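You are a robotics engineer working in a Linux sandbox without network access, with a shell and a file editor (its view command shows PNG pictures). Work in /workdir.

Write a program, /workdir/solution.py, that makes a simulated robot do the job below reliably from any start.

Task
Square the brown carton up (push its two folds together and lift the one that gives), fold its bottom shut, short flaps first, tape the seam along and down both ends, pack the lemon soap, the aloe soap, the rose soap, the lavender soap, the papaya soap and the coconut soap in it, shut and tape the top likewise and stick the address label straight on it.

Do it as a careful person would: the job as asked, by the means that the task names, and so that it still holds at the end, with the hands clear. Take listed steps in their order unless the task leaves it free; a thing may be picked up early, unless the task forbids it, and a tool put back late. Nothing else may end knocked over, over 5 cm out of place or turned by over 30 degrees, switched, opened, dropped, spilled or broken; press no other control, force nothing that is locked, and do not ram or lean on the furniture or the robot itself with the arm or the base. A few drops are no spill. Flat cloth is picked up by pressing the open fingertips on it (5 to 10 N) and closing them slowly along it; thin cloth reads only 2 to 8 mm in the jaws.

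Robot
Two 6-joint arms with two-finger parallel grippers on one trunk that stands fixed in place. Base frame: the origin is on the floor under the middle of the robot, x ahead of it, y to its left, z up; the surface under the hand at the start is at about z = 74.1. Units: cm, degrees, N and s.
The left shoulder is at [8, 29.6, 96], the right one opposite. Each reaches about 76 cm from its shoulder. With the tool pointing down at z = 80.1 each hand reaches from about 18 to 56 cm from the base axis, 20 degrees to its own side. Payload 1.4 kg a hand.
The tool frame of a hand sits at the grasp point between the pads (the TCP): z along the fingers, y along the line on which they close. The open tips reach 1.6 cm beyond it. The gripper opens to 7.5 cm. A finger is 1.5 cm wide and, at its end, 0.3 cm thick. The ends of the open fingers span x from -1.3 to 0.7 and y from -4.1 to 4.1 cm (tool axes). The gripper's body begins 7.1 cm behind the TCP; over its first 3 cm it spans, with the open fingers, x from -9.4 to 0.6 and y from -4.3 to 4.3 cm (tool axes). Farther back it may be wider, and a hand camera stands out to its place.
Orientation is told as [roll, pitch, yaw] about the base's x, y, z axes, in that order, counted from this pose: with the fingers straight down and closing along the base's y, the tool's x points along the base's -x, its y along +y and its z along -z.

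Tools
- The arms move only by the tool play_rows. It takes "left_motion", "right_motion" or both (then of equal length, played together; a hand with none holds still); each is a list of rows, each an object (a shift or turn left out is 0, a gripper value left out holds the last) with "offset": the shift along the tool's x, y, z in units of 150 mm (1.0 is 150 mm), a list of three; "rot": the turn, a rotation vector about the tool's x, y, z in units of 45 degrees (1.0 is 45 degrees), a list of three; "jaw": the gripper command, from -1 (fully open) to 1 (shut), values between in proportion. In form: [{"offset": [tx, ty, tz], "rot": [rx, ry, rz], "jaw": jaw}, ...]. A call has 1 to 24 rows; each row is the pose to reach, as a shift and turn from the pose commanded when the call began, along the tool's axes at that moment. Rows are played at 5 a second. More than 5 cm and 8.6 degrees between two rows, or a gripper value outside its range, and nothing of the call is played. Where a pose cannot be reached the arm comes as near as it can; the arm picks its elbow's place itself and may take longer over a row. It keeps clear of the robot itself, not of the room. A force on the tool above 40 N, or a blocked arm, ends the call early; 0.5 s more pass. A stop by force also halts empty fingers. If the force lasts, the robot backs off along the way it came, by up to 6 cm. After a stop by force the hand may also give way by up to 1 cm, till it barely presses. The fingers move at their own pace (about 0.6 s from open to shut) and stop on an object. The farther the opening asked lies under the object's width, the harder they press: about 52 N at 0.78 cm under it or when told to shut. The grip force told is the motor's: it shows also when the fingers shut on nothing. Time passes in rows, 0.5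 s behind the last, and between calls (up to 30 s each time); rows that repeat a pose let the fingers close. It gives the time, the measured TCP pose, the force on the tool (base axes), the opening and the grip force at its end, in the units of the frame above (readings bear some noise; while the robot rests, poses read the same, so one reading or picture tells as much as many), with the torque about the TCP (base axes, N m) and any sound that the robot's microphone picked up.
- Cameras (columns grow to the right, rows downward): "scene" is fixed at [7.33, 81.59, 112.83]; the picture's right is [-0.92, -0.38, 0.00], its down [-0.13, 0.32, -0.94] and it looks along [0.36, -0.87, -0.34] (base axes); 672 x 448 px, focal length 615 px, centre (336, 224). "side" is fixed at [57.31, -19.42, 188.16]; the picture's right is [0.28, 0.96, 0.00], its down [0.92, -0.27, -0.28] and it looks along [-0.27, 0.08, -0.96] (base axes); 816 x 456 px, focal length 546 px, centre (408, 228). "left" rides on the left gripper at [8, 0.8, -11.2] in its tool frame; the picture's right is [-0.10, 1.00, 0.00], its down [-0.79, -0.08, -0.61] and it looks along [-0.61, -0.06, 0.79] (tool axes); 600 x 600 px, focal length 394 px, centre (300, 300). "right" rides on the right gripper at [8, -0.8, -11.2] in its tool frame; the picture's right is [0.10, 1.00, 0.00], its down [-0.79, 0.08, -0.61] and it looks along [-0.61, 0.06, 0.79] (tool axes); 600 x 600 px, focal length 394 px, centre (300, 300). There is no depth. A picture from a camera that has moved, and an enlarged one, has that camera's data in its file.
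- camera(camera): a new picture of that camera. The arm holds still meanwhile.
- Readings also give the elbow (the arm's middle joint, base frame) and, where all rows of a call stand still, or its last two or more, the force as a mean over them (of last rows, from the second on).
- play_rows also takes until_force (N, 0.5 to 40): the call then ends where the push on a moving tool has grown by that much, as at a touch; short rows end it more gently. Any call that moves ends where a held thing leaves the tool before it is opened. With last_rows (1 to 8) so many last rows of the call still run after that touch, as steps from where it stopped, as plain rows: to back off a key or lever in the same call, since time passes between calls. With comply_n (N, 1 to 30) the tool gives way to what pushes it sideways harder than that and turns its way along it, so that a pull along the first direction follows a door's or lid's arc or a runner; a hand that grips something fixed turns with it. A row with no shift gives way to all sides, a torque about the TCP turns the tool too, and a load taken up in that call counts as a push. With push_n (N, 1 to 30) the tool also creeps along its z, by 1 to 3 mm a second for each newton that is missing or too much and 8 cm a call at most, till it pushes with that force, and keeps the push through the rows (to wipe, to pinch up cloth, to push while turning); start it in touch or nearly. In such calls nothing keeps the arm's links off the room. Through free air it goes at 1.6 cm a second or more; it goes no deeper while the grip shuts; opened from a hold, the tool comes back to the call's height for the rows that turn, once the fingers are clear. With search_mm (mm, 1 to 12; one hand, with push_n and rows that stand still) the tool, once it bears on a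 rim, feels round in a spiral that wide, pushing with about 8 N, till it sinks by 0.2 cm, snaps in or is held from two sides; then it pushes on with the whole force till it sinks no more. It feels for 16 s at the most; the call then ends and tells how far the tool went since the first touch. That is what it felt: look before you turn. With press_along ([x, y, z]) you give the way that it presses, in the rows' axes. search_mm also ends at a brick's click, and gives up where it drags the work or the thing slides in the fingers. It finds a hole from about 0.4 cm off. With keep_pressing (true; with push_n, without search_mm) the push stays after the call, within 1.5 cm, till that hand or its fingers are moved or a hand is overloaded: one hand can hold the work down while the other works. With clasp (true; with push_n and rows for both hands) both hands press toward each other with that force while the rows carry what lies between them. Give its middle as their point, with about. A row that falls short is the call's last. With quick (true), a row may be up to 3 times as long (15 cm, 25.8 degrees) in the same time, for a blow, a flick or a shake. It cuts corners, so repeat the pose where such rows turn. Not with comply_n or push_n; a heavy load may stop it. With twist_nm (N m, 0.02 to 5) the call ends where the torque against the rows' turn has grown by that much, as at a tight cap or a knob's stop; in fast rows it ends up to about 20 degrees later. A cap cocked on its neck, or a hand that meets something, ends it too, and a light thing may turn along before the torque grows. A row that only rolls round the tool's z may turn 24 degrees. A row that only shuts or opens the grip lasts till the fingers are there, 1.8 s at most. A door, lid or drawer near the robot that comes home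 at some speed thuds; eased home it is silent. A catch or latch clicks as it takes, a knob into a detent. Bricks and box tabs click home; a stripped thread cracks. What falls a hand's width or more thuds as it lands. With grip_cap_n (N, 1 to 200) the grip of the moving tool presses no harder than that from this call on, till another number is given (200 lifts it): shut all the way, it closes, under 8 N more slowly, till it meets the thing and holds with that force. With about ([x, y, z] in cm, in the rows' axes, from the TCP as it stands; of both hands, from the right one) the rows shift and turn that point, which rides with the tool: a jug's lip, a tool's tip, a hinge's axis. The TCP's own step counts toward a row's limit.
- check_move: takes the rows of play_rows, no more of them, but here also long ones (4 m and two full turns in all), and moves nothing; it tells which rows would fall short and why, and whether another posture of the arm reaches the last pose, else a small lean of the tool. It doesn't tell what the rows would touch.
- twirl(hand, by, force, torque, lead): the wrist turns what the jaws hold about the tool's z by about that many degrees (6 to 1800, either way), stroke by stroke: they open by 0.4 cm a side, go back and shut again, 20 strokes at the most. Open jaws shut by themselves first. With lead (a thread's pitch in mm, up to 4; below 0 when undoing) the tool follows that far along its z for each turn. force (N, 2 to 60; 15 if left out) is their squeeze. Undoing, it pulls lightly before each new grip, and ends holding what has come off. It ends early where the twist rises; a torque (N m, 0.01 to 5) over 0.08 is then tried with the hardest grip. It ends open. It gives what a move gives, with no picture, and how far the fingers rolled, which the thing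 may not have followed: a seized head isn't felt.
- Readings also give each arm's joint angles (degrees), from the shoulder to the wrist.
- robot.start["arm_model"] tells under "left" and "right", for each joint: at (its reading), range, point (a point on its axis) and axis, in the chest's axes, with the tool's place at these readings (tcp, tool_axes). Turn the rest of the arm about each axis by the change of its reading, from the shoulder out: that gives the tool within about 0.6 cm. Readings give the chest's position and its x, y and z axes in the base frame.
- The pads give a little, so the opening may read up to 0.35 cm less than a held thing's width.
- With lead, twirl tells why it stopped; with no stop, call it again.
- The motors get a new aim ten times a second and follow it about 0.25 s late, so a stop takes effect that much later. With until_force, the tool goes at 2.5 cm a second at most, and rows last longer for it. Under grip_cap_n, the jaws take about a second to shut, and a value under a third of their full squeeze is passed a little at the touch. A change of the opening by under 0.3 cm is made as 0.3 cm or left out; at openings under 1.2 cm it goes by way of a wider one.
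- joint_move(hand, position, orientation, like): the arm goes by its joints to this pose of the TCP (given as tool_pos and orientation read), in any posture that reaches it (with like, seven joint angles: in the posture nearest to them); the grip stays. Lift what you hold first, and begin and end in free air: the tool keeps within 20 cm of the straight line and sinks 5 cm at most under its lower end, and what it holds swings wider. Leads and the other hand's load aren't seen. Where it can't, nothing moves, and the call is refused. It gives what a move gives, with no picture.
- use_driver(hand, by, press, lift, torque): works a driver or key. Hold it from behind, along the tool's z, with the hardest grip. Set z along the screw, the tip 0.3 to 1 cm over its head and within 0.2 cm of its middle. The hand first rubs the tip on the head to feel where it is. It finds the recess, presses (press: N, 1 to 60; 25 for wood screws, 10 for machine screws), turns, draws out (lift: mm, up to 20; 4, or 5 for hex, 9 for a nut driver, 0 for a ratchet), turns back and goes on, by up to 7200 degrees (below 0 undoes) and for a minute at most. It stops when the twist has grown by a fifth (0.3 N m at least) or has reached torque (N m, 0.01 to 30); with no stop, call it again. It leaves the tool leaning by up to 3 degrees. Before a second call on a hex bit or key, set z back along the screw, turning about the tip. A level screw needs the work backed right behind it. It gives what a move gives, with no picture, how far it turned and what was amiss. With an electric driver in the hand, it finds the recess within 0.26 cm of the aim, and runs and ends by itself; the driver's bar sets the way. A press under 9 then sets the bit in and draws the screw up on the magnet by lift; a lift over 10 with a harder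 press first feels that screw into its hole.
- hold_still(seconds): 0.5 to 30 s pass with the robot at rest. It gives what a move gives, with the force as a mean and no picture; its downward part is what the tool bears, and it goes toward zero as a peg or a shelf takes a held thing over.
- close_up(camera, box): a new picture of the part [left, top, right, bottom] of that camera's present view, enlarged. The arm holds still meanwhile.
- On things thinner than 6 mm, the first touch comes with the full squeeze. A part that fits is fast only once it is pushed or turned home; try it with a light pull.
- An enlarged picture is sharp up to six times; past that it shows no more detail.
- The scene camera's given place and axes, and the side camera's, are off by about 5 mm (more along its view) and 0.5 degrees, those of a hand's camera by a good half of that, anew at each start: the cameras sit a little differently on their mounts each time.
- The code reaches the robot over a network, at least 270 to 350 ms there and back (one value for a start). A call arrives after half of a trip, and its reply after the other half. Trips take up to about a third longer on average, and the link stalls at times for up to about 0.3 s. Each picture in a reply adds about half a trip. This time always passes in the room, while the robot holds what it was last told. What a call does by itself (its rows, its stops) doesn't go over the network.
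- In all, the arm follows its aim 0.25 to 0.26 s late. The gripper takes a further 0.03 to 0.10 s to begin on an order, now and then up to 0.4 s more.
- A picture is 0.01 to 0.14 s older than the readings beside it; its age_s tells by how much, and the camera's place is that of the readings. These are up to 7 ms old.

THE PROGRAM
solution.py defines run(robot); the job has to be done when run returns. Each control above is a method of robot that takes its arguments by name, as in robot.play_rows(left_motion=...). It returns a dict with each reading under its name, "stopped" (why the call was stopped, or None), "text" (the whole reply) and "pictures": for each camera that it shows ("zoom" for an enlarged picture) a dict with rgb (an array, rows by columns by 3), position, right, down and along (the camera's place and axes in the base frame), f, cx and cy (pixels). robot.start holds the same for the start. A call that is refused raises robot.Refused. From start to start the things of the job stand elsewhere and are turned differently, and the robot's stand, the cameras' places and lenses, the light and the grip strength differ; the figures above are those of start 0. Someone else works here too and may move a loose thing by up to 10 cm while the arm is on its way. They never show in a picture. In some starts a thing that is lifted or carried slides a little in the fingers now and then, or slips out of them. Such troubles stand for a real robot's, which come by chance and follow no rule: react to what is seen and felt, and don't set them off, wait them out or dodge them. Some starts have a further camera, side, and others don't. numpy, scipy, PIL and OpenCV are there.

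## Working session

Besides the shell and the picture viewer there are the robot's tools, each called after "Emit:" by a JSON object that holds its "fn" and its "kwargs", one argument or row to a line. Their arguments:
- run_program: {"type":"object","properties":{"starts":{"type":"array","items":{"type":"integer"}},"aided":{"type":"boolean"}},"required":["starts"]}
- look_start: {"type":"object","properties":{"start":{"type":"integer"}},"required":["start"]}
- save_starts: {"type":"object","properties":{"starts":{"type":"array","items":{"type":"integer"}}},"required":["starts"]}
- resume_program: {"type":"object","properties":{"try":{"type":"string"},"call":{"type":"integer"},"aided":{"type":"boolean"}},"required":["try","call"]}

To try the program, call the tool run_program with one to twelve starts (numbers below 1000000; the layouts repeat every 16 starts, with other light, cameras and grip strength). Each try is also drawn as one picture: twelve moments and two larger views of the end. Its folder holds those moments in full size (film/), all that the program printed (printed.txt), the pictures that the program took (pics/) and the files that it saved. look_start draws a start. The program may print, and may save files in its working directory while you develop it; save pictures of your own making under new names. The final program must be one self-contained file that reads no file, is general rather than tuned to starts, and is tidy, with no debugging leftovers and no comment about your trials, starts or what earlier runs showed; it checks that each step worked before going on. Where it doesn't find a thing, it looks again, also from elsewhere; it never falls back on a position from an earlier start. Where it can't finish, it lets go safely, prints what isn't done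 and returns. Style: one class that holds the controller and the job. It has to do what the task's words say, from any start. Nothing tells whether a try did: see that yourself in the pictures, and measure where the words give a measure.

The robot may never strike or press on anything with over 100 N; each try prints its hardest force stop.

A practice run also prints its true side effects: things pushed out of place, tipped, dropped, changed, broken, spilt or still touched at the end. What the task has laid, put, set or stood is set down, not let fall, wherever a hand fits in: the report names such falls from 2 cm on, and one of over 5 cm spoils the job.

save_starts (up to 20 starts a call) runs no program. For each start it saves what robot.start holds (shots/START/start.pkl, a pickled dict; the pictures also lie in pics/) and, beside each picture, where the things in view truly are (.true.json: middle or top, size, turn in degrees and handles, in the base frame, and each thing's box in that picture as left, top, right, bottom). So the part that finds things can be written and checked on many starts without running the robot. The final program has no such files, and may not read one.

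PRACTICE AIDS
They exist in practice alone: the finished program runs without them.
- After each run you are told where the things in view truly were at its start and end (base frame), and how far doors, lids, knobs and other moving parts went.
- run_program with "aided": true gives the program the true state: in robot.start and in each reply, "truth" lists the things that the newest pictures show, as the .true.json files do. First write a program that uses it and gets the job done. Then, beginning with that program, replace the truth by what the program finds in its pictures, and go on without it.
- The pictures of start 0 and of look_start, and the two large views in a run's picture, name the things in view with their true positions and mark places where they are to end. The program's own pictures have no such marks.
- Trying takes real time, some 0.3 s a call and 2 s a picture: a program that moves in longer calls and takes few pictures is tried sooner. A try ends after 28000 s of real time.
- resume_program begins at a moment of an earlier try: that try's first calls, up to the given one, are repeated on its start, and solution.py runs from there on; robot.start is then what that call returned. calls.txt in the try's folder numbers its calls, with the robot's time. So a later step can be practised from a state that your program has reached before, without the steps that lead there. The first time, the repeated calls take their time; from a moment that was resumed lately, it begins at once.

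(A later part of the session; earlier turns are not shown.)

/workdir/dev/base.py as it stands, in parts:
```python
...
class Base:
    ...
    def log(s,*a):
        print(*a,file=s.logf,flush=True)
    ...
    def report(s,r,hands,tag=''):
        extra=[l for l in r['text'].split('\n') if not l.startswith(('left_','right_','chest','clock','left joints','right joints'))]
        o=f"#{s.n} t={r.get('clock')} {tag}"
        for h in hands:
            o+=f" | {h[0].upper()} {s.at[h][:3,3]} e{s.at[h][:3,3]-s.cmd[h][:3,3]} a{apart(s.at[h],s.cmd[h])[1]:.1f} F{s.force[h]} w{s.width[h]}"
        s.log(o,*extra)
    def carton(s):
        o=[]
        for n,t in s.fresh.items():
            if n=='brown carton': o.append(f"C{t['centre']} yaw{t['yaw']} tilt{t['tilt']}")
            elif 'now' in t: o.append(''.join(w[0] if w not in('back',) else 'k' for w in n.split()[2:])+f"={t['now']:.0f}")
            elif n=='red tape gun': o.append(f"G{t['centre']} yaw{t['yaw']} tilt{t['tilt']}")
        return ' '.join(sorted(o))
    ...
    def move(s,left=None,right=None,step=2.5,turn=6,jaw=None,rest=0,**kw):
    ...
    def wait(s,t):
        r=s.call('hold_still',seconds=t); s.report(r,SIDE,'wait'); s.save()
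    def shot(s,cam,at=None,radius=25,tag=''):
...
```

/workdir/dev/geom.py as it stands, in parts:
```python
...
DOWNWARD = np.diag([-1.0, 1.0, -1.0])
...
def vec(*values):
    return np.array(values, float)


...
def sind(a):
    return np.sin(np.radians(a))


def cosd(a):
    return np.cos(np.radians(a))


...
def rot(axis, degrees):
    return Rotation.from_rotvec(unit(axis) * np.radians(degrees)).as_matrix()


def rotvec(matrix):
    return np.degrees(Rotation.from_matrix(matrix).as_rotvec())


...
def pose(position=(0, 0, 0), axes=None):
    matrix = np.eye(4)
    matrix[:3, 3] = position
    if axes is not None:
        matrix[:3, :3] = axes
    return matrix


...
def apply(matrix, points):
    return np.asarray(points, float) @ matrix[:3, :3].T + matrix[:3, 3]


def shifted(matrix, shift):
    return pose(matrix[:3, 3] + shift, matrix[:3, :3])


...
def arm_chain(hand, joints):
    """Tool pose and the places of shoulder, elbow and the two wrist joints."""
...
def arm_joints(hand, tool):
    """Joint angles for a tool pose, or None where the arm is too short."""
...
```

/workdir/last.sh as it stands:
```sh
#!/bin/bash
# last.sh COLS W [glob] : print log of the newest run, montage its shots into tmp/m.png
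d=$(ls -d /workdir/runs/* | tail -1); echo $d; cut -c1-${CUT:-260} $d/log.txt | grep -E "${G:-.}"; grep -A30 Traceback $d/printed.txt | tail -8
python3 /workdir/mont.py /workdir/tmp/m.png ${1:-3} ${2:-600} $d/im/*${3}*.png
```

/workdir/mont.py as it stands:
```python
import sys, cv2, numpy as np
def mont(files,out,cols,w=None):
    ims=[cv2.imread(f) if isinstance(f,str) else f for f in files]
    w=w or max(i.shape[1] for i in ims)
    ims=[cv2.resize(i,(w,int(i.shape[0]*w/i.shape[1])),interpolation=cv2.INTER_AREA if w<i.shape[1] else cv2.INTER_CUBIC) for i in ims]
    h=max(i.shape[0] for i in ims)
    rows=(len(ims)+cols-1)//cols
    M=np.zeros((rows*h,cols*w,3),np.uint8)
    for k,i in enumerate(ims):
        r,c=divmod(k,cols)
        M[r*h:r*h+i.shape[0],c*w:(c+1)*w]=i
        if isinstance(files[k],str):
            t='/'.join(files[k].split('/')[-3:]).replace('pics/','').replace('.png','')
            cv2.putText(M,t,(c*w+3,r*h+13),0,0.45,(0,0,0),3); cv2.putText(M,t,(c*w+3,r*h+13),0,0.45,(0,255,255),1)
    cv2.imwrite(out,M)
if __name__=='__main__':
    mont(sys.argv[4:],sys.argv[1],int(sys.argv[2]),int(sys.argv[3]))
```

```bash
cd /workdir; ./last.sh 4 400
```

```text
/workdir/runs/005_start9
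#1 t=4.8  | L [38.7 10.5 76.1] e[0.4 0.1 0.4] a0.8 F[ 0.3 -0.4  0.7] w0.0 | R [ 41.  -31.9  76.5] e[0.5 0.  0.7] a1.0 F[0.1 0.2 1.2] w0.0
#2 t=6.4  | L [38.3  9.1 75.7] e[-0.1  0.4  0.2] a0.4 F[-1.1  0.8  1.1] w0.0 | R [ 40.8 -30.6  76.1] e[ 0.4 -0.2  0.4] a0.7 F[ 0.9 -0.3  0.9] w0.0
#3 shot scene : C[39.3, -3.3, 74.2] yaw-87.0 tilt0 G[43.6, -40.0, 78.0] yaw3.0 tilt0 kw=178 lbf=0 ltf=0 lw=2 rbf=-0 rw=2
#4 t=9.3  | R [ 39.9 -29.7  77.9] e[-0.5 -0.4 -0.7] a1.2 F[-0.3  0.  -1.3] w0.0
#5 shot scene : C[39.3, -2.8, 74.3] yaw-88.0 tilt0 G[43.6, -40.0, 78.0] yaw3.0 tilt0 kw=178 lbf=0 ltf=0 lw=2 rbf=-0 rw=2
#6 t=14.6  | R [ 39.1 -14.9  88.5] e[-0.4 -0.4 -0.5] a1.4 F[ 0.4 -0.1 -0.4] w0.0
#7 shot scene : C[39.3, -2.8, 74.2] yaw-88.0 tilt0 fbf=-0 ftf=-0 kw=178 lbf=0 ltf=0 lw=2 rw=2
#8 t=18.8  | R [ 40.4 -26.2  83.9] e[0.2 0.3 0.6] a0.9 F[-1.1  0.4 -0.2] w0.0
#9 shot scene : C[39.3, -2.8, 74.2] yaw-88.0 tilt0 ktf=0 kw=178 lbf=0 ltf=0 lw=2 rbf=-0 rw=2
#10 t=23.1  | R [ 39.1 -14.9  88.5] e[-0.5 -0.4 -0.5] a1.4 F[ 0.1  0.3 -0.4] w0.0
#11 t=25.2  | L [38.8  4.5 75.5] e[0.2 1.3 0.2] a2.6 F[-0.5  8.2  4.8] w0.0 | R [ 40.  -20.5  88.6] e[ 0.1  0.1 -0.4] a0.8 F[-0.2  0.4 -0.4] w0.0
#12 t=27.7  | R [ 39.8 -13.9  88.1] e[ 0.3 -0.1  0.6] a1.0 F[ 0.7  0.  -0.4] w0.0
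#13 shot scene : C[39.4, -7.7, 74.2] yaw-88.0 tilt0 fbf=0 ftf=0 ktf=0 kw=178 lbf=0 ltf=0 lw=2
#14 t=32.8  | R [ 40.7 -30.4  85.9] e[0.3 0.3 0.6] a1.0 F[0.  1.  0.1] w0.0
#15 shot scene : C[39.4, -7.7, 74.2] yaw-88.0 tilt0 G[43.6, -40.1, 78.0] yaw3.0 tilt0 fbf=0 kw=178 lbf=0 ltf=0 lw=2 rw=2
#16 t=44.2 wait | L [38.8  4.5 75.5] e[0.2 1.3 0.3] a2.5 F[-1.   6.   3.6] w0.0 | R [ 40.7 -30.4  85.9] e[0.3 0.3 0.6] a1.0 F[0.  0.2 0.5] w0.0
#17 shot side : C[39.4, -7.7, 74.2] yaw-88.0 tilt0 G[43.6, -40.1, 78.0] yaw3.0 tilt0 fbf=0 kw=178 lbf=0 ltf=0 lw=2 rw=2
```

View /workdir/tmp/m.png

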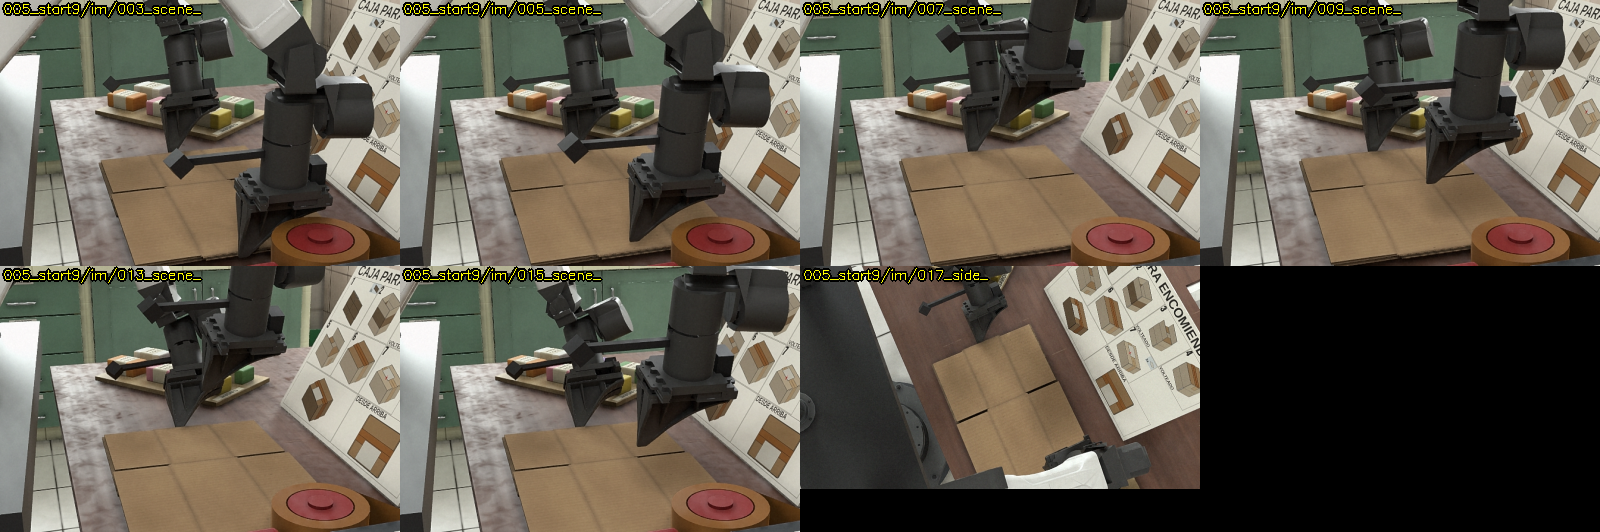

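```bash
cd /workdir/dev; cat > exp.py <<'E'
from base import *
def run(robot):
    s=Base(robot)
    c=s.truth['brown carton']; zt=c['foot_top_z'][0]
    F=pose((c['centre'][0],c['centre'][1],zt),rot(Z,c['yaw']+90))
    s.mem.update(F=F,zt=zt)
    def tip(p,roll):
        A=rot(X,roll)@DOWNWARD
        return F@pose(vec(*p)-A@vec(-0.3,0,1.6),A)
    mid=apply(F,(0,-5,8))
    s.move(left=[tip((0,13,12),-15),tip((0,13,-0.2),-15)],right=[tip((0,-28.5,12),10),tip((0,-28.5,-0.4),10)],jaw={'left':0,'right':0})
    s.move(left=tip((0,9.8,-0.3),-15),right=tip((0,-25.8,-0.3),10),step=0.5)
    s.shot('scene',mid,20)
    def arc(a,b):
        return [tip((0,-11-16*cosd(t)+0.8+max(0,0.6-t/50),16*sind(t)-min(2.5,0.7+t/8)),10+min(t,90)/18) for t in np.linspace(a,b,int(abs(b-a)/4)+2)]
    s.move(right=arc(2,20),step=0.7)
    s.shot('scene',mid,20)
    F=F@pose((0,-1,0))
    s.move(right=arc(20,90),left=tip((0,11,0),-25))
    s.shot('scene',mid,20)
    s.move(right=arc(90,30))
    s.shot('scene',mid,20)
    s.move(right=arc(30,90))
    s.move(left=tip((0,5.3,0.4),-50),right=shifted(s.cmd['right'],-6*F[:3,1]),step=1)
    F=F@pose((0,-6,0))
    s.move(right=arc(90,115))
    s.shot('scene',mid,20)
    s.move(right=arc(115,40))
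    s.shot('scene',mid,20)
    s.wait(10)
    s.shot('side',mid,25)
E
```

```text
(no output)
```

Emit:
{"fn": "run_program", "kwargs": {
  "starts": [9],
  "aided": true
}}

```text
start 9: the program ran to its end; ended at 48 s after 17 calls; force stops 1, the hardest at 48 N; side effects: none; picture: runs/006_start9/film.png
truly, at the start (base frame, cm): brown carton middle [39.3, -3.3, 74.2], turned -87.0 degrees; lemon soap middle [47.9, 20.5, 76.7], turned 42.0 degrees; brown carton inside top [34.9, -3.5, 82.4], turned -87.0 degrees; aloe soap middle [54.1, 26.2, 76.7], turned 42.0 degrees; rose soap middle [40.7, 28.4, 76.7], turned 42.0 degrees; lavender soap middle [46.9, 34.0, 76.7], turned 42.0 degrees; papaya soap middle [33.5, 36.3, 76.7], turned 42.0 degrees; coconut soap middle [39.7, 41.9, 76.7], turned 42.0 degrees; address label middle [46.0, -53.9, 82.6], turned -87.0 degrees; brown carton left bottom flap middle [30.4, -0.7, 74.9], turned to 0.0 degrees (shut 90.0, open 0.0); brown carton front bottom flap middle [30.2, -3.7, 74.2], turned to 0.0 degrees (shut 90.0, open 0.0); soap board middle [44.2, 30.8, 74.6], turned 42.0 degrees; brown carton left wall middle [39.2, -0.2, 74.9], turned to 2.0 degrees (shut 90.0, open 0.0); brown carton back bottom flap middle [31.1, -19.7, 75.2], turned to 0.0 degrees (shut 90.0, open 0.0); brown carton left top flap middle [47.9, 0.2, 74.9], turned to 0.0 degrees (shut 90.0, open 0.0); brown carton back wall middle [40.2, -19.2, 75.2], turned to 178.0 degrees (shut 90.0, open 0.0)
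truly, at the end (base frame, cm): brown carton middle [39.4, -4.0, 74.2], turned -89.0 degrees; lemon soap middle [47.9, 20.5, 76.7], turned 42.0 degrees; brown carton inside top [34.9, -4.1, 82.4], turned -89.0 degrees; aloe soap middle [54.1, 26.2, 76.7], turned 42.0 degrees; rose soap middle [40.7, 28.4, 76.7], turned 42.0 degrees; lavender soap middle [46.9, 34.0, 76.7], turned 42.0 degrees; papaya soap middle [33.5, 36.3, 76.7], turned 42.0 degrees; coconut soap middle [39.7, 41.9, 76.7], turned 42.0 degrees; address label middle [46.0, -53.9, 82.6], turned -87.0 degrees; brown carton left wall middle [39.4, -1.0, 74.9], turned to 2.0 degrees (shut 90.0, open 0.0); red tape gun middle [43.7, -40.1, 78.0], turned 3.0 degrees; brown carton right wall middle [39.8, -23.0, 74.5], turned to 2.0 degrees (shut 90.0, open 0.0); brown carton left bottom flap middle [30.6, -1.1, 74.8], turned to 0.4 degrees (shut 90.0, open 0.0); brown carton left top flap middle [48.1, -0.8, 74.9], turned to 0.2 degrees (shut 90.0, open 0.0); brown carton back wall middle [39.7, -20.0, 75.2], turned to 178.0 degrees (shut 90.0, open 0.0); brown carton right top flap middle [48.5, -22.8, 74.5], turned to -0.0 degrees (shut 90.0, open 0.0)
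truly, parts that move: brown carton left bottom flap turns from 90 (shut) to 0 (open) degrees: 0 at the start, 0 to 0.4 on the way, 0.4 at the end; brown carton front bottom flap turns from 90 (shut) to 0 (open) degrees: 0 at the start, -0.1 to 0 on the way, -0 at the end; brown carton left wall turns from 90 (shut) to 0 (open) degrees: 2 at the start, 2 to 2 on the way, 2 at the end; brown carton back bottom flap turns from 90 (shut) to 0 (open) degrees: 0 at the start, 0 to 0 on the way, 0 at the end; brown carton left top flap turns from 90 (shut) to 0 (open) degrees: 0 at the start, 0 to 0.2 on the way, 0.2 at the end; brown carton back wall turns from 90 (shut) to 0 (open) degrees: 178 at the start, 178 to 178 on the way, 178 at the end; brown carton right wall turns from 90 (shut) to 0 (open) degrees: 2 at the start, 2 to 2 on the way, 2 at the end; brown carton right bottom flap turns from 90 (shut) to 0 (open) degrees: -0 at the start, -0 to -0 on the way, 0 at the end
```

```bash
cd /workdir; ./last.sh 4 400
```

```text
/workdir/runs/006_start9
#1 t=4.8  | L [38.7 10.1 75.8] e[0.4 0.  0.5] a0.8 F[ 0.3 -0.5  0.8] w0.0 | R [ 41.  -31.3  76.8] e[0.4 0.7 1.6] a1.9 F[-0.9  2.6  5.2] w0.0
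#2 t=7.0  | L [38.6  8.5 75.7] e[0.2 1.7 0.5] a2.5 F[-1.   5.4  4.5] w0.0 | R [ 40.8 -30.2  75.6] e[ 0.4 -0.8  0.4] a1.2 F[ 1.3 -2.   2.4] w0.0
#3 shot scene : C[39.4, -2.9, 74.3] yaw-87.0 tilt1 G[43.7, -40.1, 78.0] yaw3.0 tilt0 kw=178 lbf=0 ltf=0 lw=2 rbf=-0 rw=2
#4 t=10.1  | R [ 40.  -30.1  77.6] e[-0.3 -1.5 -0.9] a2.7 F[-0.1 -3.3 -1.5] w0.0
#5 shot scene : C[39.2, -2.9, 74.9] yaw-88.0 tilt2 G[43.7, -40.1, 78.0] yaw3.0 tilt0 kw=178 lbf=0 ltf=0 lw=2 rbf=-0 rw=2
#6 t=15.6  | L [38.7  9.2 75.7] e[0.2 1.9 0.3] a4.1 F[0.  8.  7.1] w0.0 | R [ 40.  -25.7  89.5] e[  0.4 -10.8   0.5] a22.6 F[  0.8 -22.6   7.6] w0.0
#7 shot scene : C[39.2, -1.7, 78.4] yaw-89.0 tilt21 kw=178 lbf=0 ltf=0 lw=2 rbf=-0 rtf=-0 rw=2
#8 t=20.4  | R [ 40.8 -29.3  81.5] e[ 0.4 -0.7  0.4] a2.5 F[-0.4 -1.1  0.2] w0.0
#9 shot scene : C[39.4, -2.2, 76.1] yaw-87.0 tilt8 G[43.7, -40.1, 78.0] yaw3.0 tilt0 kw=178 lbf=0 ltf=0 lw=2 rtf=-0 rw=2
#10 t=25.2  | R [ 40.1 -25.7  89.4] e[  0.5 -10.8   0.4] a21.9 F[  1.1 -24.1   7.7] w0.0
#11 t=27.4  | L [38.2  9.3 75.7] e[0. 0. 0.] a0.0 F[-0.3 -0.1 -0.9] w0.0 | R [ 40.  -27.5  89.2] e[0. 0. 0.] a0.0 F[1.6 0.  0.4] w0.0 stops so far: 1, the hardest at 48 N stopped in row 6 (left hand): the force on the tool passed its limit at 48 N (the reading
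#12 t=30.5  | R [ 39.5 -13.2  88.5] e[-0.1  1.   1. ] a3.4 F[-0.6 -0.5  0. ] w0.0 stops so far: 1, the hardest at 48 N
#13 shot scene : C[39.4, -4.0, 74.2] yaw-89.0 tilt0 fbf=-0 ftf=0 kw=178 lbf=0 ltf=0 lw=2 rw=2
#14 t=35.9  | R [ 40.9 -31.4  83.5] e[0.3 1.7 0.2] a3.9 F[-0.4 -0.1  0.3] w0.0 stops so far: 1, the hardest at 48 N
#15 shot scene : C[39.4, -4.0, 74.2] yaw-89.0 tilt0 G[43.7, -40.1, 78.0] yaw3.0 tilt0 kw=178 lbf=0 ltf=0 lw=2 rbf=0 rw=2
#16 t=47.4 wait | L [38.7  9.3 75.6] e[ 0.5  0.  -0. ] a1.5 F[0.7 0.1 0.6] w0.0 | R [ 40.9 -31.4  83.5] e[0.3 1.7 0.2] a3.9 F[0.  0.1 0.4] w0.0 stops so far: 1, the hardest at 48 N
#17 shot side : C[39.4, -4.0, 74.2] yaw-89.0 tilt0 G[43.7, -40.1, 78.0] yaw3.0 tilt0 kw=178 lbf=0 ltf=0 lw=2 rbf=0 rw=2
```

View /workdir/tmp/m.png

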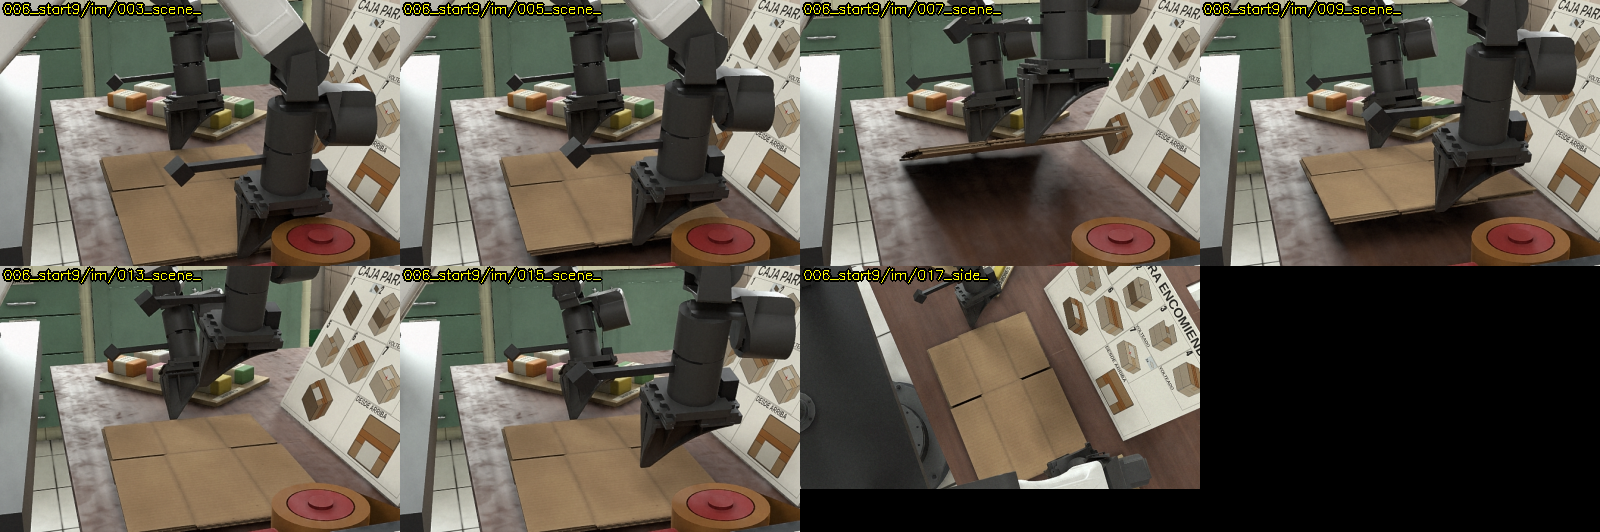

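```bash
cd /workdir/dev; sed -i "s/={t\['now'\]:.0f}/={t['now']:g}/; s/'right joints'))/'right joints','stops so'))/" base.py; cat > exp.py <<'E'
from base import *
def run(robot):
    s=Base(robot)
    c=s.truth['brown carton']; zt=c['foot_top_z'][0]
    F=pose((c['centre'][0],c['centre'][1],zt),rot(Z,c['yaw']+90))
    s.mem.update(F=F,zt=zt)
    def tip(p,roll):
        A=rot(X,roll)@DOWNWARD
        return F@pose(vec(*p)-A@vec(-0.3,0,1.6),A)
    mid=apply(F,(0,-5,8))
    s.move(left=[tip((0,12.5,12),-15),tip((0,12.5,-0.2),-15)],right=[tip((0,-28.5,12),0),tip((0,-28.5,-0.4),0)],jaw={'left':0,'right':0})
    for ll,rl,rz in [(-40,0,-0.3),(-50,-10,-0.3),(-42,45,0.1),(-42,45,0.4),(-30,20,-0.3)]:
        s.move(left=tip((0,12,-0.5),ll),right=tip((0,-28.5,rz),rl))
        s.move(left=tip((0,10.5,-0.5),ll),right=tip((0,-26.5,rz),rl),step=0.5)
        s.move(left=tip((0,7.5,-0.5),ll-4),right=tip((0,-23.5,rz+0.3),rl+6),step=0.5)
        s.shot('scene',mid,15)
        s.move(left=tip((0,5.5,-0.5),ll-8),right=tip((0,-19.5,rz+2.5),rl+14),step=0.5)
        s.shot('scene',mid,15)
        if max(t['now'] for n,t in s.fresh.items() if n.endswith(('left wall','right wall')))>5: break
        s.move(left=tip((0,10.5,-0.5),ll),right=tip((0,-26.5,rz),rl),step=1)
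E
```

```text
(no output)
```

Emit:
{"fn": "run_program", "kwargs": {
  "starts": [15],
  "aided": true
}}

```text
start 15: the program ran to its end; ended at 62 s after 36 calls; force stops 0; side effects: soap carton left is still touched; picture: runs/007_start15/film.png
truly, at the start (base frame, cm): brown carton middle [44.2, 7.4, 75.4], turned -94.0 degrees; lemon soap middle [38.8, 31.3, 77.6], turned -26.0 degrees; brown carton inside top [39.7, 7.6, 83.5], turned -94.0 degrees; aloe soap middle [46.4, 27.6, 77.6], turned -26.0 degrees; rose soap middle [43.1, 40.0, 77.6], turned -26.0 degrees; lavender soap middle [50.7, 36.2, 77.6], turned -26.0 degrees; papaya soap middle [47.4, 48.6, 77.6], turned -26.0 degrees; coconut soap middle [55.0, 44.8, 77.6], turned -26.0 degrees; address label middle [50.4, -50.9, 83.8], turned -83.0 degrees; brown carton back bottom flap middle [34.1, -8.0, 76.3], turned to 0.0 degrees (shut 90.0, open 0.0); brown carton right bottom flap middle [34.3, -11.1, 75.6], turned to -0.0 degrees (shut 90.0, open 0.0); brown carton front bottom flap middle [35.0, 7.9, 75.4], turned to 0.0 degrees (shut 90.0, open 0.0); brown carton left bottom flap middle [35.6, 10.9, 76.0], turned to 0.0 degrees (shut 90.0, open 0.0); soap board middle [46.7, 37.6, 75.7], turned -26.0 degrees; brown carton back wall middle [43.2, -8.6, 76.3], turned to 178.0 degrees (shut 90.0, open 0.0); brown carton right wall middle [43.0, -11.6, 75.6], turned to 2.0 degrees (shut 90.0, open 0.0)
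truly, at the end (base frame, cm): brown carton middle [45.8, 11.9, 75.4], turned -98.0 degrees; lemon soap middle [39.3, 32.1, 77.6], turned -22.0 degrees; brown carton inside top [41.4, 12.5, 83.5], turned -98.0 degrees; aloe soap middle [47.1, 28.5, 77.6], turned -23.0 degrees; rose soap middle [43.0, 41.0, 77.6], turned -23.0 degrees; lavender soap middle [50.8, 37.8, 77.6], turned -23.0 degrees; papaya soap middle [46.7, 49.9, 77.6], turned -23.0 degrees; coconut soap middle [54.5, 46.6, 77.6], turned -23.0 degrees; address label middle [50.4, -50.9, 83.8], turned -83.0 degrees; brown carton left wall middle [46.3, 14.9, 76.0], turned to 2.0 degrees (shut 90.0, open 0.0); brown carton left bottom flap middle [37.6, 16.1, 76.0], turned to 0.0 degrees (shut 90.0, open 0.0); brown carton front bottom flap middle [36.8, 13.2, 75.4], turned to 0.0 degrees (shut 90.0, open 0.0); brown carton left top flap middle [54.9, 13.6, 76.0], turned to 0.0 degrees (shut 90.0, open 0.0); brown carton front top flap middle [54.9, 10.6, 75.4], turned to 0.0 degrees (shut 90.0, open 0.0); brown carton right wall middle [43.1, -6.9, 75.6], turned to 2.0 degrees (shut 90.0, open 0.0); brown carton right top flap middle [51.7, -8.2, 75.6], turned to -0.1 degrees (shut 90.0, open 0.0)
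truly, parts that move: brown carton back bottom flap turns from 90 (shut) to 0 (open) degrees: 0 at the start, 0 to 0 on the way, 0 at the end; brown carton right bottom flap turns from 90 (shut) to 0 (open) degrees: -0 at the start, -0 to -0 on the way, -0 at the end; brown carton front bottom flap turns from 90 (shut) to 0 (open) degrees: 0 at the start, 0 to 0 on the way, 0 at the end; brown carton left bottom flap turns from 90 (shut) to 0 (open) degrees: 0 at the start, 0 to 0 on the way, 0 at the end; brown carton back wall turns from 90 (shut) to 0 (open) degrees: 178 at the start, 176.8 to 178 on the way, 178 at the end; brown carton right wall turns from 90 (shut) to 0 (open) degrees: 2 at the start, 2 to 3.2 on the way, 2 at the end; brown carton left wall turns from 90 (shut) to 0 (open) degrees: 2 at the start, 2 to 3.2 on the way, 2 at the end; brown carton right top flap turns from 90 (shut) to 0 (open) degrees: -0 at the start, -0.1 to -0 on the way, -0.1 at the end
```

```bash
cd /workdir; ./last.sh 4 400
```

```text
/workdir/runs/007_start15
#1 t=4.1  | L [45.2 20.4 77.2] e[0.4 0.1 0.6] a0.9 F[-0.4 -0.6  0.3] w0.0 | R [ 42.3 -20.9  77.1] e[0.4 0.1 0.7] a1.0 F[-0.1  0.5  0.4] w0.0
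#2 t=6.0  | L [45.  19.9 77.2] e[ 0.2 -0.5  1.3] a0.9 F[-1.4  0.   2.6] w0.0 | R [ 42.3 -20.9  77.1] e[0.4 0.1 0.6] a0.9 F[-0.2 -0.7  0.5] w0.0
#3 t=7.6  | L [45.3 19.2 77. ] e[0.6 0.3 1.1] a1.3 F[0.2 1.4 2.6] w0.0 | R [ 42.2 -19.7  76.8] e[ 0.1 -0.7  0.3] a0.6 F[ 0.  -1.1  1.2] w0.0
#4 t=9.6  | L [45.5 18.8 77. ] e[1.  2.7 1.1] a3.9 F[0.3 9.1 9. ] w0.0 | R [ 41.8 -19.6  76.8] e[-0.5 -3.4  0. ] a6.7 F[ 0.  -8.4  0.2] w0.0
#5 shot scene : C[44.1, 7.1, 75.4] yaw-94.0 tilt0 kw=178 lbf=0 ltf=0 lw=2 rbf=-0 rtf=-0 rw=2
#6 t=12.8  | L [45.8 18.3 76.8] e[1.4 4.2 1. ] a7.5 F[-0.1 14.6 11.1] w0.0 | R [ 41.  -19.5  77.2] e[-1.6 -7.1 -1.7] a15.4 F[  0.1 -13.    0.6] w0.0
#7 shot scene : C[44.1, 6.8, 75.4] yaw-96.0 tilt0 kw=176.8 lbf=0 ltf=0 lw=3.2 rbf=-0 rtf=-0 rw=3.2
#8 t=15.8  | L [45.3 18.9 76.9] e[ 0.6 -0.   1. ] a1.6 F[0.3 0.7 2. ] w0.0 | R [ 41.9 -19.9  76.8] e[-0.2 -0.9  0.3] a1.9 F[ 0.7 -1.   1.8] w0.0
#9 t=17.2  | L [45.3 19.4 78. ] e[ 0.5 -1.2  2.3] a2.4 F[-0.2 -2.4  5.2] w0.0 | R [ 42.1 -20.7  76.8] e[0.1 0.  0.3] a0.6 F[ 1.2 -0.1 -0.4] w0.0
#10 t=18.8  | L [45.5 19.1 77.9] e[ 0.7 -0.   2.2] a2.1 F[2.  2.2 7.6] w0.0 | R [ 42.  -19.   76.8] e[-0.1 -0.2  0.4] a0.4 F[-1.4 -0.4  0.3] w0.0
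#11 t=20.9  | L [45.7 17.9 78.1] e[1.2 1.7 2.4] a3.1 F[ 0.7  6.6 11.6] w0.0 | R [ 42.  -16.7  76.9] e[-0.3 -0.7  0.1] a1.5 F[-0.1 -1.7  0. ] w0.0
#12 shot scene : C[44.3, 10.1, 75.4] yaw-95.0 tilt0 ftf=0 kw=178 lbf=0 ltf=0 lw=2 rtf=0 rw=2
#13 t=24.1  | L [45.8 16.  78.7] e[1.5 1.7 3.2] a3.5 F[ 0.9  8.9 16.4] w0.0 | R [ 41.  -16.2  77.7] e[-1.5 -4.  -1.3] a9.3 F[-0.7 -6.6 -1.1] w0.0
#14 shot scene : C[44.0, 10.3, 75.6] yaw-96.0 tilt1 ftf=0 kw=178 lbf=0 ltf=0 lw=2 rtf=0 rw=2
#15 t=27.0  | L [45.2 17.7 78.2] e[ 0.5 -1.5  2.4] a3.7 F[-0.7 -3.8  6. ] w0.0 | R [ 42.3 -18.3  77.1] e[0.3 0.4 0.6] a0.9 F[-0.5  0.4  0.3] w0.0
#16 t=29.8  | L [44.9 18.9 77.3] e[ 0.1 -1.6  1.5] a4.9 F[ 2.3 -1.2  3.7] w0.0 | R [ 41.6 -21.5  77.1] e[-0.2  0.7  0.7] a0.8 F[-0.4  3.3  0.2] w0.0
#17 t=31.5  | L [44.8 18.5 77.3] e[ 0.1 -0.4  1.5] a4.2 F[1.6 1.8 5.4] w0.0 | R [ 42.2 -20.2  76.9] e[ 0.2 -0.1  0.4] a0.8 F[-0.2  0.1  0.3] w0.0
#18 t=33.6  | L [44.9 17.1 77.4] e[0.4 1.  1.6] a2.2 F[1.3 4.7 7.3] w0.0 | R [ 42.5 -18.6  76.5] e[ 0.3 -1.4 -0.1] a3.0 F[-1.8 -5.3  0.4] w0.0
#19 shot scene : C[44.2, 9.2, 75.4] yaw-96.0 tilt0 fbf=0 kw=178 lbf=0 ltf=0 lw=2 rtf=-0 rw=2
#20 t=37.0  | L [45.2 14.3 77.6] e[0.8 0.2 1.9] a2.0 F[-0.8  0.3  3.7] w0.0 | R [ 42.8 -15.8  76.7] e[ 0.3 -2.4 -1.9] a7.0 F[-1.  -7.5 -0.4] w0.0
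#21 shot scene : C[45.2, 11.9, 75.4] yaw-97.0 tilt0 fbf=0 ftf=0 lbf=0 ltf=0 lw=2 rtf=-0 rw=2
#22 t=39.9  | L [44.6 17.1 77.5] e[-0.1 -1.8  1.6] a5.3 F[-1.4 -2.2  4.5] w0.0 | R [ 41.6 -19.9  76.2] e[-0.3  0.3 -0.2] a1.0 F[-1.2  0.5  0.3] w0.0
#23 t=40.9  | L [44.6 19.  77.5] e[-0.2 -1.4  1.6] a3.8 F[-1.6 -2.2  3.5] w0.0 | R [ 41.5 -21.5  76.7] e[-0.3  0.6 -0. ] a1.2 F[-1.6  0.8  0.6] w0.0
#24 t=42.5  | L [44.6 18.7 77.4] e[-0.1 -0.3  1.5] a3.6 F[0.2 1.6 4.5] w0.0 | R [ 42.  -20.3  76.6] e[-0.  -0.1 -0.2] a0.9 F[ 1.5 -0.2 -0.5] w0.0
#25 t=44.6  | L [44.9 16.4 77.5] e[0.4 0.4 1.6] a2.3 F[0.1 4.1 6.5] w0.0 | R [ 42.4 -17.9  77. ] e[ 0.2 -0.7  0.1] a1.5 F[ 0.2 -1.2  0.8] w0.0
#26 shot scene : C[45.3, 9.8, 75.4] yaw-98.0 tilt0 fbf=0 kw=178 lbf=0 ltf=0 lw=2 rtf=-0.1 rw=2
#27 t=47.6  | L [45.  14.1 77.5] e[ 0.6 -0.1  1.8] a2.1 F[-0.7  0.6  2.1] w0.0 | R [ 42.6 -13.7  78.5] e[ 0.1 -0.3 -0.4] a0.9 F[ 1.1  0.3 -0.2] w0.0
#28 shot scene : C[45.5, 9.5, 75.4] yaw-98.0 tilt0 fbf=0 kw=178 lbf=0 ltf=0 lw=2 rtf=-0.1 rw=2
#29 t=50.6  | L [44.5 17.3 77.4] e[-0.2 -1.7  1.5] a5.4 F[-1.1 -1.2  4.3] w0.0 | R [ 41.7 -19.9  76.5] e[-0.3  0.3 -0.2] a1.1 F[-0.6 -0.3  0.1] w0.0
#30 t=52.4  | L [44.9 18.6 77.5] e[ 0.1 -1.6  1.5] a5.2 F[ 0.8 -1.8  4.1] w0.0 | R [ 41.9 -21.1  76.4] e[0.  0.5 0. ] a2.2 F[-1.3  1.3  0.5] w0.0
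#31 t=54.1  | L [44.9 18.2 77.6] e[ 0.2 -0.5  1.5] a3.8 F[0.4 1.1 6.4] w0.0 | R [ 42.  -20.6  76.5] e[-0.  -1.   0.1] a0.6 F[ 0.4 -3.1  4.9] w0.0
#32 t=56.1  | L [45.  16.4 77.6] e[0.5 0.6 1.6] a0.9 F[0.4 4.5 7. ] w0.0 | R [ 42.3 -17.2  77. ] e[ 0.1 -0.5  0.4] a1.3 F[-1.  -0.9  0.5] w0.0
#33 shot scene : C[45.9, 10.0, 75.4] yaw-99.0 tilt0 fbf=0 kw=178 lbf=0 ltf=0 lw=2 rtf=-0.1 rw=2
#34 t=59.3  | L [45.1 15.1 77.7] e[0.8 1.2 1.7] a1.6 F[-0.4  5.1  7.3] w0.0 | R [ 42.5 -16.4  77.3] e[ 0.  -3.5 -1.5] a7.8 F[ 1.1 -7.1 -1.4] w0.0
#35 shot scene : C[46.1, 10.8, 75.4] yaw-98.0 tilt0 fbf=0 ftf=0 kw=178 lbf=0 ltf=0 lw=2 rw=2
#36 t=62.2  | L [45.  16.8 77.7] e[ 0.3 -1.9  1.6] a5.1 F[ 0.2 -1.9  3.6] w0.0 | R [ 42.1 -19.3  76.5] e[0.1 0.3 0.1] a0.8 F[0.6 0.  0.3] w0.0
```

View /workdir/tmp/m.png

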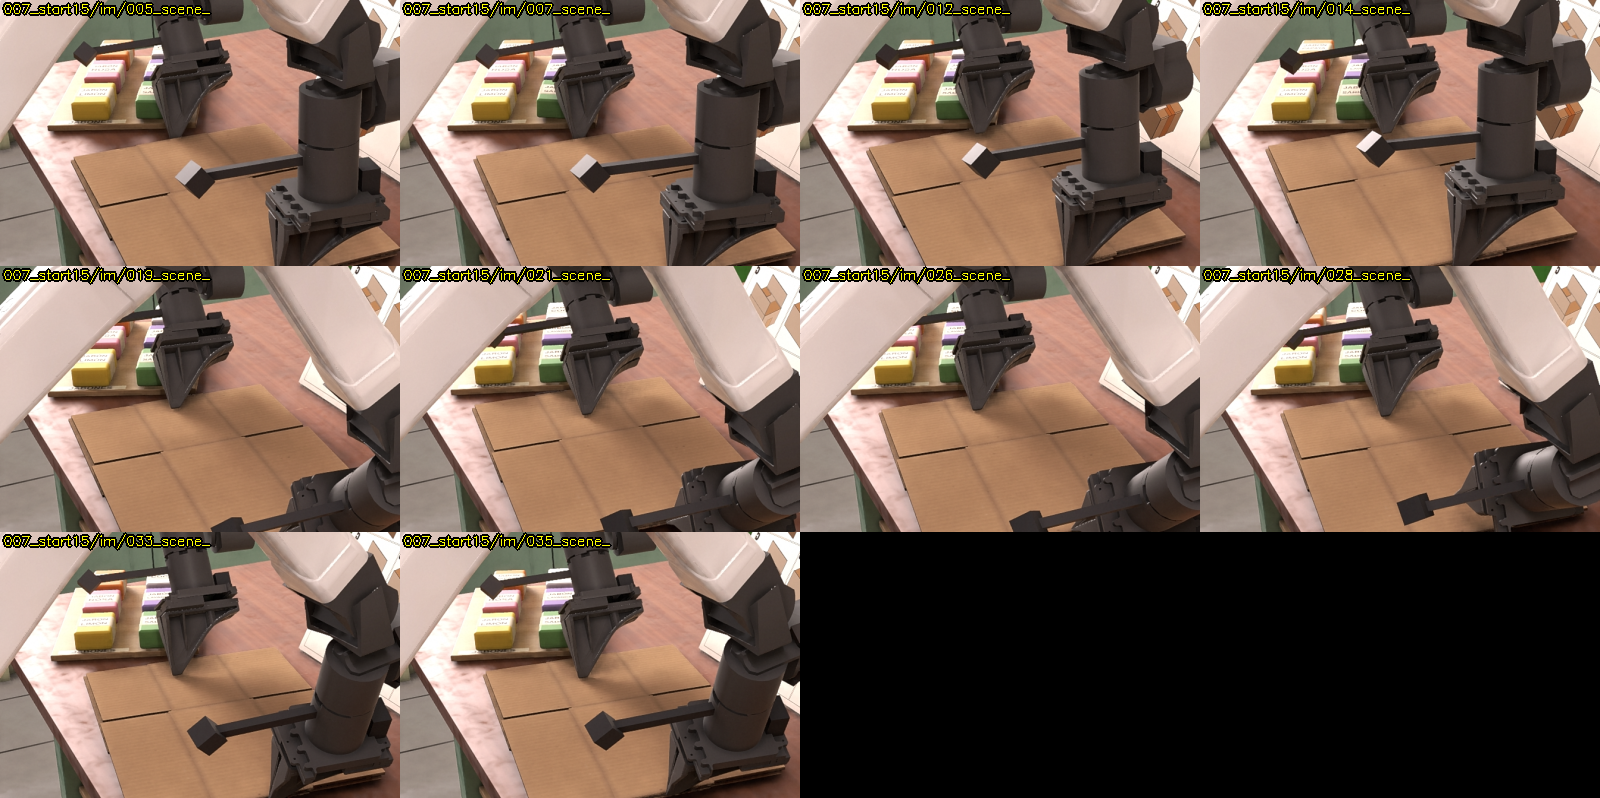

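```bash
cd /workdir/dev; cat >> geom.py <<'E'


def arm_jacobian(hand, joints, point=(0, 0, 0)):
    """Motion of a point on the tool (m) and turn of the tool (rad) for a radian of each joint."""
    here = arm_chain(hand, joints)[0]
    columns = []
    for nudge in np.eye(6) * 0.01:
        there = arm_chain(hand, joints + nudge)[0]
        shift = (apply(there, point) - apply(here, point)) / 100
        turn = np.radians(rotvec(there[:3, :3] @ here[:3, :3].T))
        columns.append(np.r_[shift, turn] / np.radians(0.01))
    return np.array(columns).T


STIFFNESS = vec(80, 80, 80, 10, 10, 10)


def pressing(hand, tool, force, point=(0, 0, 0), torque=(0, 0, 0)):
    """The command under which the soft arm, held at this pose, exerts a force at a point on the tool."""
    joints = arm_joints(hand, tool)
    load = arm_jacobian(hand, joints, point).T @ np.r_[force, torque]
    return arm_chain(hand, joints + np.degrees(load / STIFFNESS))[0]
E
cat > /tmp/a.py <<'E'
import sys,re,pickle; sys.path.insert(0,'/workdir/dev')
from geom import *
np.set_printoptions(precision=2,suppress=True)
A=[];B=[]
for run in ['005_start9','006_start9','007_start15']:
    for l in open(f'/workdir/runs/{run}/log.txt'):
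        if ' t=' not in l: continue
        n=int(l[1:].split()[0])
        if run[:3]=='006' and n>10: continue
        d=pickle.load(open(f'/workdir/runs/{run}/st/{n}.pkl','rb'))
        for part in l.split('|')[1:]:
            h='left' if part[1]=='L' else 'right'
            F=np.array(re.search(r'F\[(.*?)\]',part)[1].split(),float)
            q=arm_joints(h,d['at'][h]); dq=arm_joints(h,d['cmd'][h])-q
            A.append(dq); B.append(-arm_jacobian(h,q,(0,0,1.2))[:3].T@F)
A=np.array(A);B=np.array(B)
for j in range(6):
    k=(B[:,j]@B[:,j])/(B[:,j]@np.radians(A[:,j])); print(j+1,round(k,1),'res deg',np.std(A[:,j]-np.degrees(B[:,j]/k)).round(2),'max',abs(A[:,j]).max().round(1))
E
python3 /tmp/a.py
cat > exp.py <<'E'
from base import *
def run(robot):
    s=Base(robot,('007_start15',6))
    zt=s.mem['zt']
    F=pose((44.1,6.8,zt),rot(Z,-6))
    TIP=vec(-0.3,0,1.6)
    def tip(h,p,roll,f=(0,0,0)):
        A=rot(X,roll)@DOWNWARD
        return pressing(h,F@pose(vec(*p)-A@TIP,A),F[:3,:3]@vec(*f),TIP)
    mid=apply(F,(0,-5,8))
    def arc(a,b,f0,f1):
        n=int(abs(b-a)/4)+2
        return [tip('right',(0,-11.4-16*cosd(t),16*sind(t)-min(2.5,0.5+t/10)),min(t,90)/6,(0,f,1 if t<30 else 0)) for t,f in zip(np.linspace(a,b,n),np.linspace(f0,f1,n))]
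    s.move(right=arc(4,15,13,10),step=0.7)
    s.shot('scene',mid,20)
    s.move(right=arc(15,40,10,4),left=tip('left',(0,11,0.2),-35,(0,-5,-2)),step=0.7)
    s.shot('scene',mid,20)
    s.move(right=arc(40,90,4,1),left=tip('left',(0,11,0.2),-35,(0,-2,-1)),step=1.5)
    s.shot('scene',mid,20)
    s.move(right=arc(90,20,0,-2))
    s.shot('scene',mid,20)
    s.move(right=arc(20,90,3,1))
    F=F@pose((0,-8,0))
    s.move(left=[tip('left',(0,11,0.6),-35),tip('left',(0,11,0.4),-50,(0,-1,0))],right=arc(90,90,1,1),step=1)
    s.move(right=arc(90,120,1,1))
    s.shot('scene',mid,20)
    s.move(right=arc(120,30,0,-2))
    s.shot('scene',mid,20)
    s.wait(10)
    s.shot('side',mid,25)
E
```

```text
1 75.2 res deg 0.27 max 6.5
2 89.8 res deg 0.65 max 3.7
3 85.9 res deg 0.42 max 1.6
4 13.3 res deg 1.16 max 5.6
5 11.7 res deg 1.59 max 22.2
6 9.7 res deg 0.39 max 6.4
```

Emit:
{"fn": "resume_program", "kwargs": {
  "try": "007_start15",
  "call": 6,
  "aided": true
}}

```text
start 15: the program ran to its end; ended at 59 s after 17 calls; force stops 0; side effects: soap carton left is still touched; picture: runs/008_start15/film.png
truly, at the start (base frame, cm): brown carton middle [44.2, 7.4, 75.4], turned -94.0 degrees; lemon soap middle [38.8, 31.3, 77.6], turned -26.0 degrees; brown carton inside top [39.7, 7.6, 83.5], turned -94.0 degrees; aloe soap middle [46.4, 27.6, 77.6], turned -26.0 degrees; rose soap middle [43.1, 40.0, 77.6], turned -26.0 degrees; lavender soap middle [50.7, 36.2, 77.6], turned -26.0 degrees; papaya soap middle [47.4, 48.6, 77.6], turned -26.0 degrees; coconut soap middle [55.0, 44.8, 77.6], turned -26.0 degrees; address label middle [50.4, -50.9, 83.8], turned -83.0 degrees; brown carton back bottom flap middle [34.1, -8.0, 76.3], turned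 to 0.0 degrees (shut 90.0, open 0.0); brown carton right bottom flap middle [34.3, -11.1, 75.6], turned to -0.0 degrees (shut 90.0, open 0.0); brown carton front bottom flap middle [35.0, 7.9, 75.4], turned to 0.0 degrees (shut 90.0, open 0.0); brown carton left bottom flap middle [35.6, 10.9, 76.0], turned to 0.0 degrees (shut 90.0, open 0.0); soap board middle [46.7, 37.6, 75.7], turned -26.0 degrees; brown carton back wall middle [43.2, -8.6, 76.3], turned to 178.0 degrees (shut 90.0, open 0.0); brown carton right wall middle [43.0, -11.6, 75.6], turned to 2.0 degrees (shut 90.0, open 0.0)
truly, at the end (base frame, cm): brown carton middle [42.7, -0.8, 75.4], turned -97.0 degrees; lemon soap middle [38.8, 31.3, 77.6], turned -26.0 degrees; aloe soap middle [46.6, 27.6, 77.6], turned -26.0 degrees; rose soap middle [43.1, 40.0, 77.6], turned -26.0 degrees; lavender soap middle [50.7, 36.2, 77.6], turned -26.0 degrees; papaya soap middle [47.4, 48.6, 77.6], turned -26.0 degrees; coconut soap middle [55.0, 44.8, 77.6], turned -26.0 degrees; address label middle [50.4, -50.9, 83.8], turned -83.0 degrees; brown carton left wall middle [43.4, 5.5, 82.1], turned to 53.3 degrees (shut 90.0, open 0.0); brown carton right wall middle [40.8, -16.7, 81.9], turned to 53.3 degrees (shut 90.0, open 0.0); brown carton left top flap middle [52.1, 4.4, 82.1], turned to 0.0 degrees (shut 90.0, open 0.0); brown carton left bottom flap middle [34.7, 6.5, 82.1], turned to 0.0 degrees (shut 90.0, open 0.0); brown carton right top flap middle [49.4, -17.7, 81.8], turned to -0.0 degrees (shut 90.0, open 0.0); red tape gun middle [47.0, -37.3, 79.2], turned 7.0 degrees; brown carton right bottom flap middle [32.1, -15.6, 81.8], turned to -0.0 degrees (shut 90.0, open 0.0); brown carton front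 top flap middle [51.7, -1.9, 75.4], turned to 0.7 degrees (shut 90.0, open 0.0)
truly, parts that move: brown carton back bottom flap turns from 90 (shut) to 0 (open) degrees: 0 at the start, 0 to 0 on the way, 0 at the end; brown carton right bottom flap turns from 90 (shut) to 0 (open) degrees: -0 at the start, -0 to -0 on the way, -0 at the end; brown carton front bottom flap turns from 90 (shut) to 0 (open) degrees: 0 at the start, 0 to 0 on the way, 0 at the end; brown carton left bottom flap turns from 90 (shut) to 0 (open) degrees: 0 at the start, 0 to 0 on the way, 0 at the end; brown carton back wall turns from 90 (shut) to 0 (open) degrees: 178 at the start, 64.9 to 178 on the way, 64.9 at the end; brown carton right wall turns from 90 (shut) to 0 (open) degrees: 2 at the start, 2 to 115.1 on the way, 53.3 at the end; brown carton left wall turns from 90 (shut) to 0 (open) degrees: 2 at the start, 2 to 115.1 on the way, 53.3 at the end; brown carton right top flap turns from 90 (shut) to 0 (open) degrees: -0 at the start, -0 to -0 on the way, -0 at the end
```

```bash
cd /workdir; ./last.sh 4 400
```

```text
/workdir/runs/008_start15
#7 t=15.1  | R [ 40.9 -19.9  78.6] e[-1.5 -5.  -1.6] a12.4 F[-1.1 -8.7 -1.4] w0.0
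#8 shot scene : C[44.2, 6.6, 75.8] yaw-97.0 tilt2 kw=176.9 lbf=0 ltf=0 lw=3.1 rbf=-0 rtf=-0 rw=3.1
#9 t=19.9  | L [45.7 19.  76.9] e[1.2 2.1 0.1] a3.9 F[0.6 6.5 3. ] w0.0 | R [ 40.9 -18.5  83.8] e[-0.9 -3.6 -1.1] a7.7 F[-2.1 -6.8  1.3] w0.0
#10 shot scene : C[44.0, 7.6, 77.3] yaw-96.0 tilt10 kw=176.9 lbf=0 ltf=0 lw=3.1 rbf=-0 rtf=-0 rw=3.1
#11 t=24.1  | L [45.7 19.7 76.8] e[0.9 1.7 0.1] a3.3 F[-0.3  5.6  0.9] w0.0 | R [42.  -5.8 90.7] e[-0.7 -1.4  0.2] a2.7 F[-1.9 -3.   0.2] w0.0
#12 shot scene : C[44.0, 8.0, 75.5] yaw-97.0 tilt0 kw=99 lbf=0 ltf=0 lw=81 rbf=-0 rtf=-0 rw=81
#13 t=29.2  | R [ 41.  -20.2  80.5] e[0.3 0.3 0.6] a0.9 F[ 0.6 -0.5  0.2] w0.0
#14 shot scene : C[43.8, 6.9, 75.4] yaw-97.0 tilt0 kw=154 lbf=0 ltf=0 lw=26 rbf=-0 rtf=-0 rw=26
#15 t=34.6  | R [42.4 -5.5 90.6] e[-0.3 -1.1  0.2] a1.7 F[-1.7 -3.1  0.3] w0.0
#16 t=37.9  | L [44.8 11.6 76.8] e[ 0.6  0.9 -0. ] a3.5 F[-0.3  2.2 -0.4] w0.0 | R [ 41.7 -12.8  90. ] e[-0.2 -0.4 -0.4] a2.0 F[ 1.5 -0.8  0.1] w0.0
#17 t=40.5  | R [42.4 -6.4 88.7] e[-0.3 -2.   0.5] a3.1 F[-2.4 -5.7  0.8] w0.0
#18 shot scene : C[42.8, -0.4, 75.5] yaw-98.0 tilt1 kw=64.9 lbf=0 ltf=0 lw=115.1 rbf=-0 rtf=-0 rw=115.1
#19 t=46.7  | R [ 40.3 -27.1  82.8] e[0.2 0.2 0.6] a0.7 F[ 0.5  0.3 -0.3] w0.0
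#20 shot scene : C[42.7, -0.8, 75.4] yaw-97.0 tilt0 G[47.0, -37.3, 79.2] yaw7.0 tilt0 lbf=0 ltf=0 lw=53.3 rbf=-0 rtf=-0 rw=53.3
#21 t=58.0 wait | L [44.5 11.2 76.9] e[0.4 0.5 0.1] a1.6 F[-0.1  0.2  0.2] w0.0 | R [ 40.4 -27.1  82.8] e[0.2 0.2 0.6] a0.8 F[0.  0.2 0.4] w0.0
#22 shot side : C[42.7, -0.8, 75.4] yaw-97.0 tilt0 G[47.0, -37.3, 79.2] yaw7.0 tilt0 lbf=0 ltf=0 lw=53.3 rbf=-0 rtf=-0 rw=53.3
#23 shot side : C[42.7, -0.8, 75.4] yaw-97.0 tilt0 G[47.0, -37.3, 79.2] yaw7.0 tilt0 lbf=0 ltf=0 lw=53.3 rbf=-0 rtf=-0 rw=53.3
```

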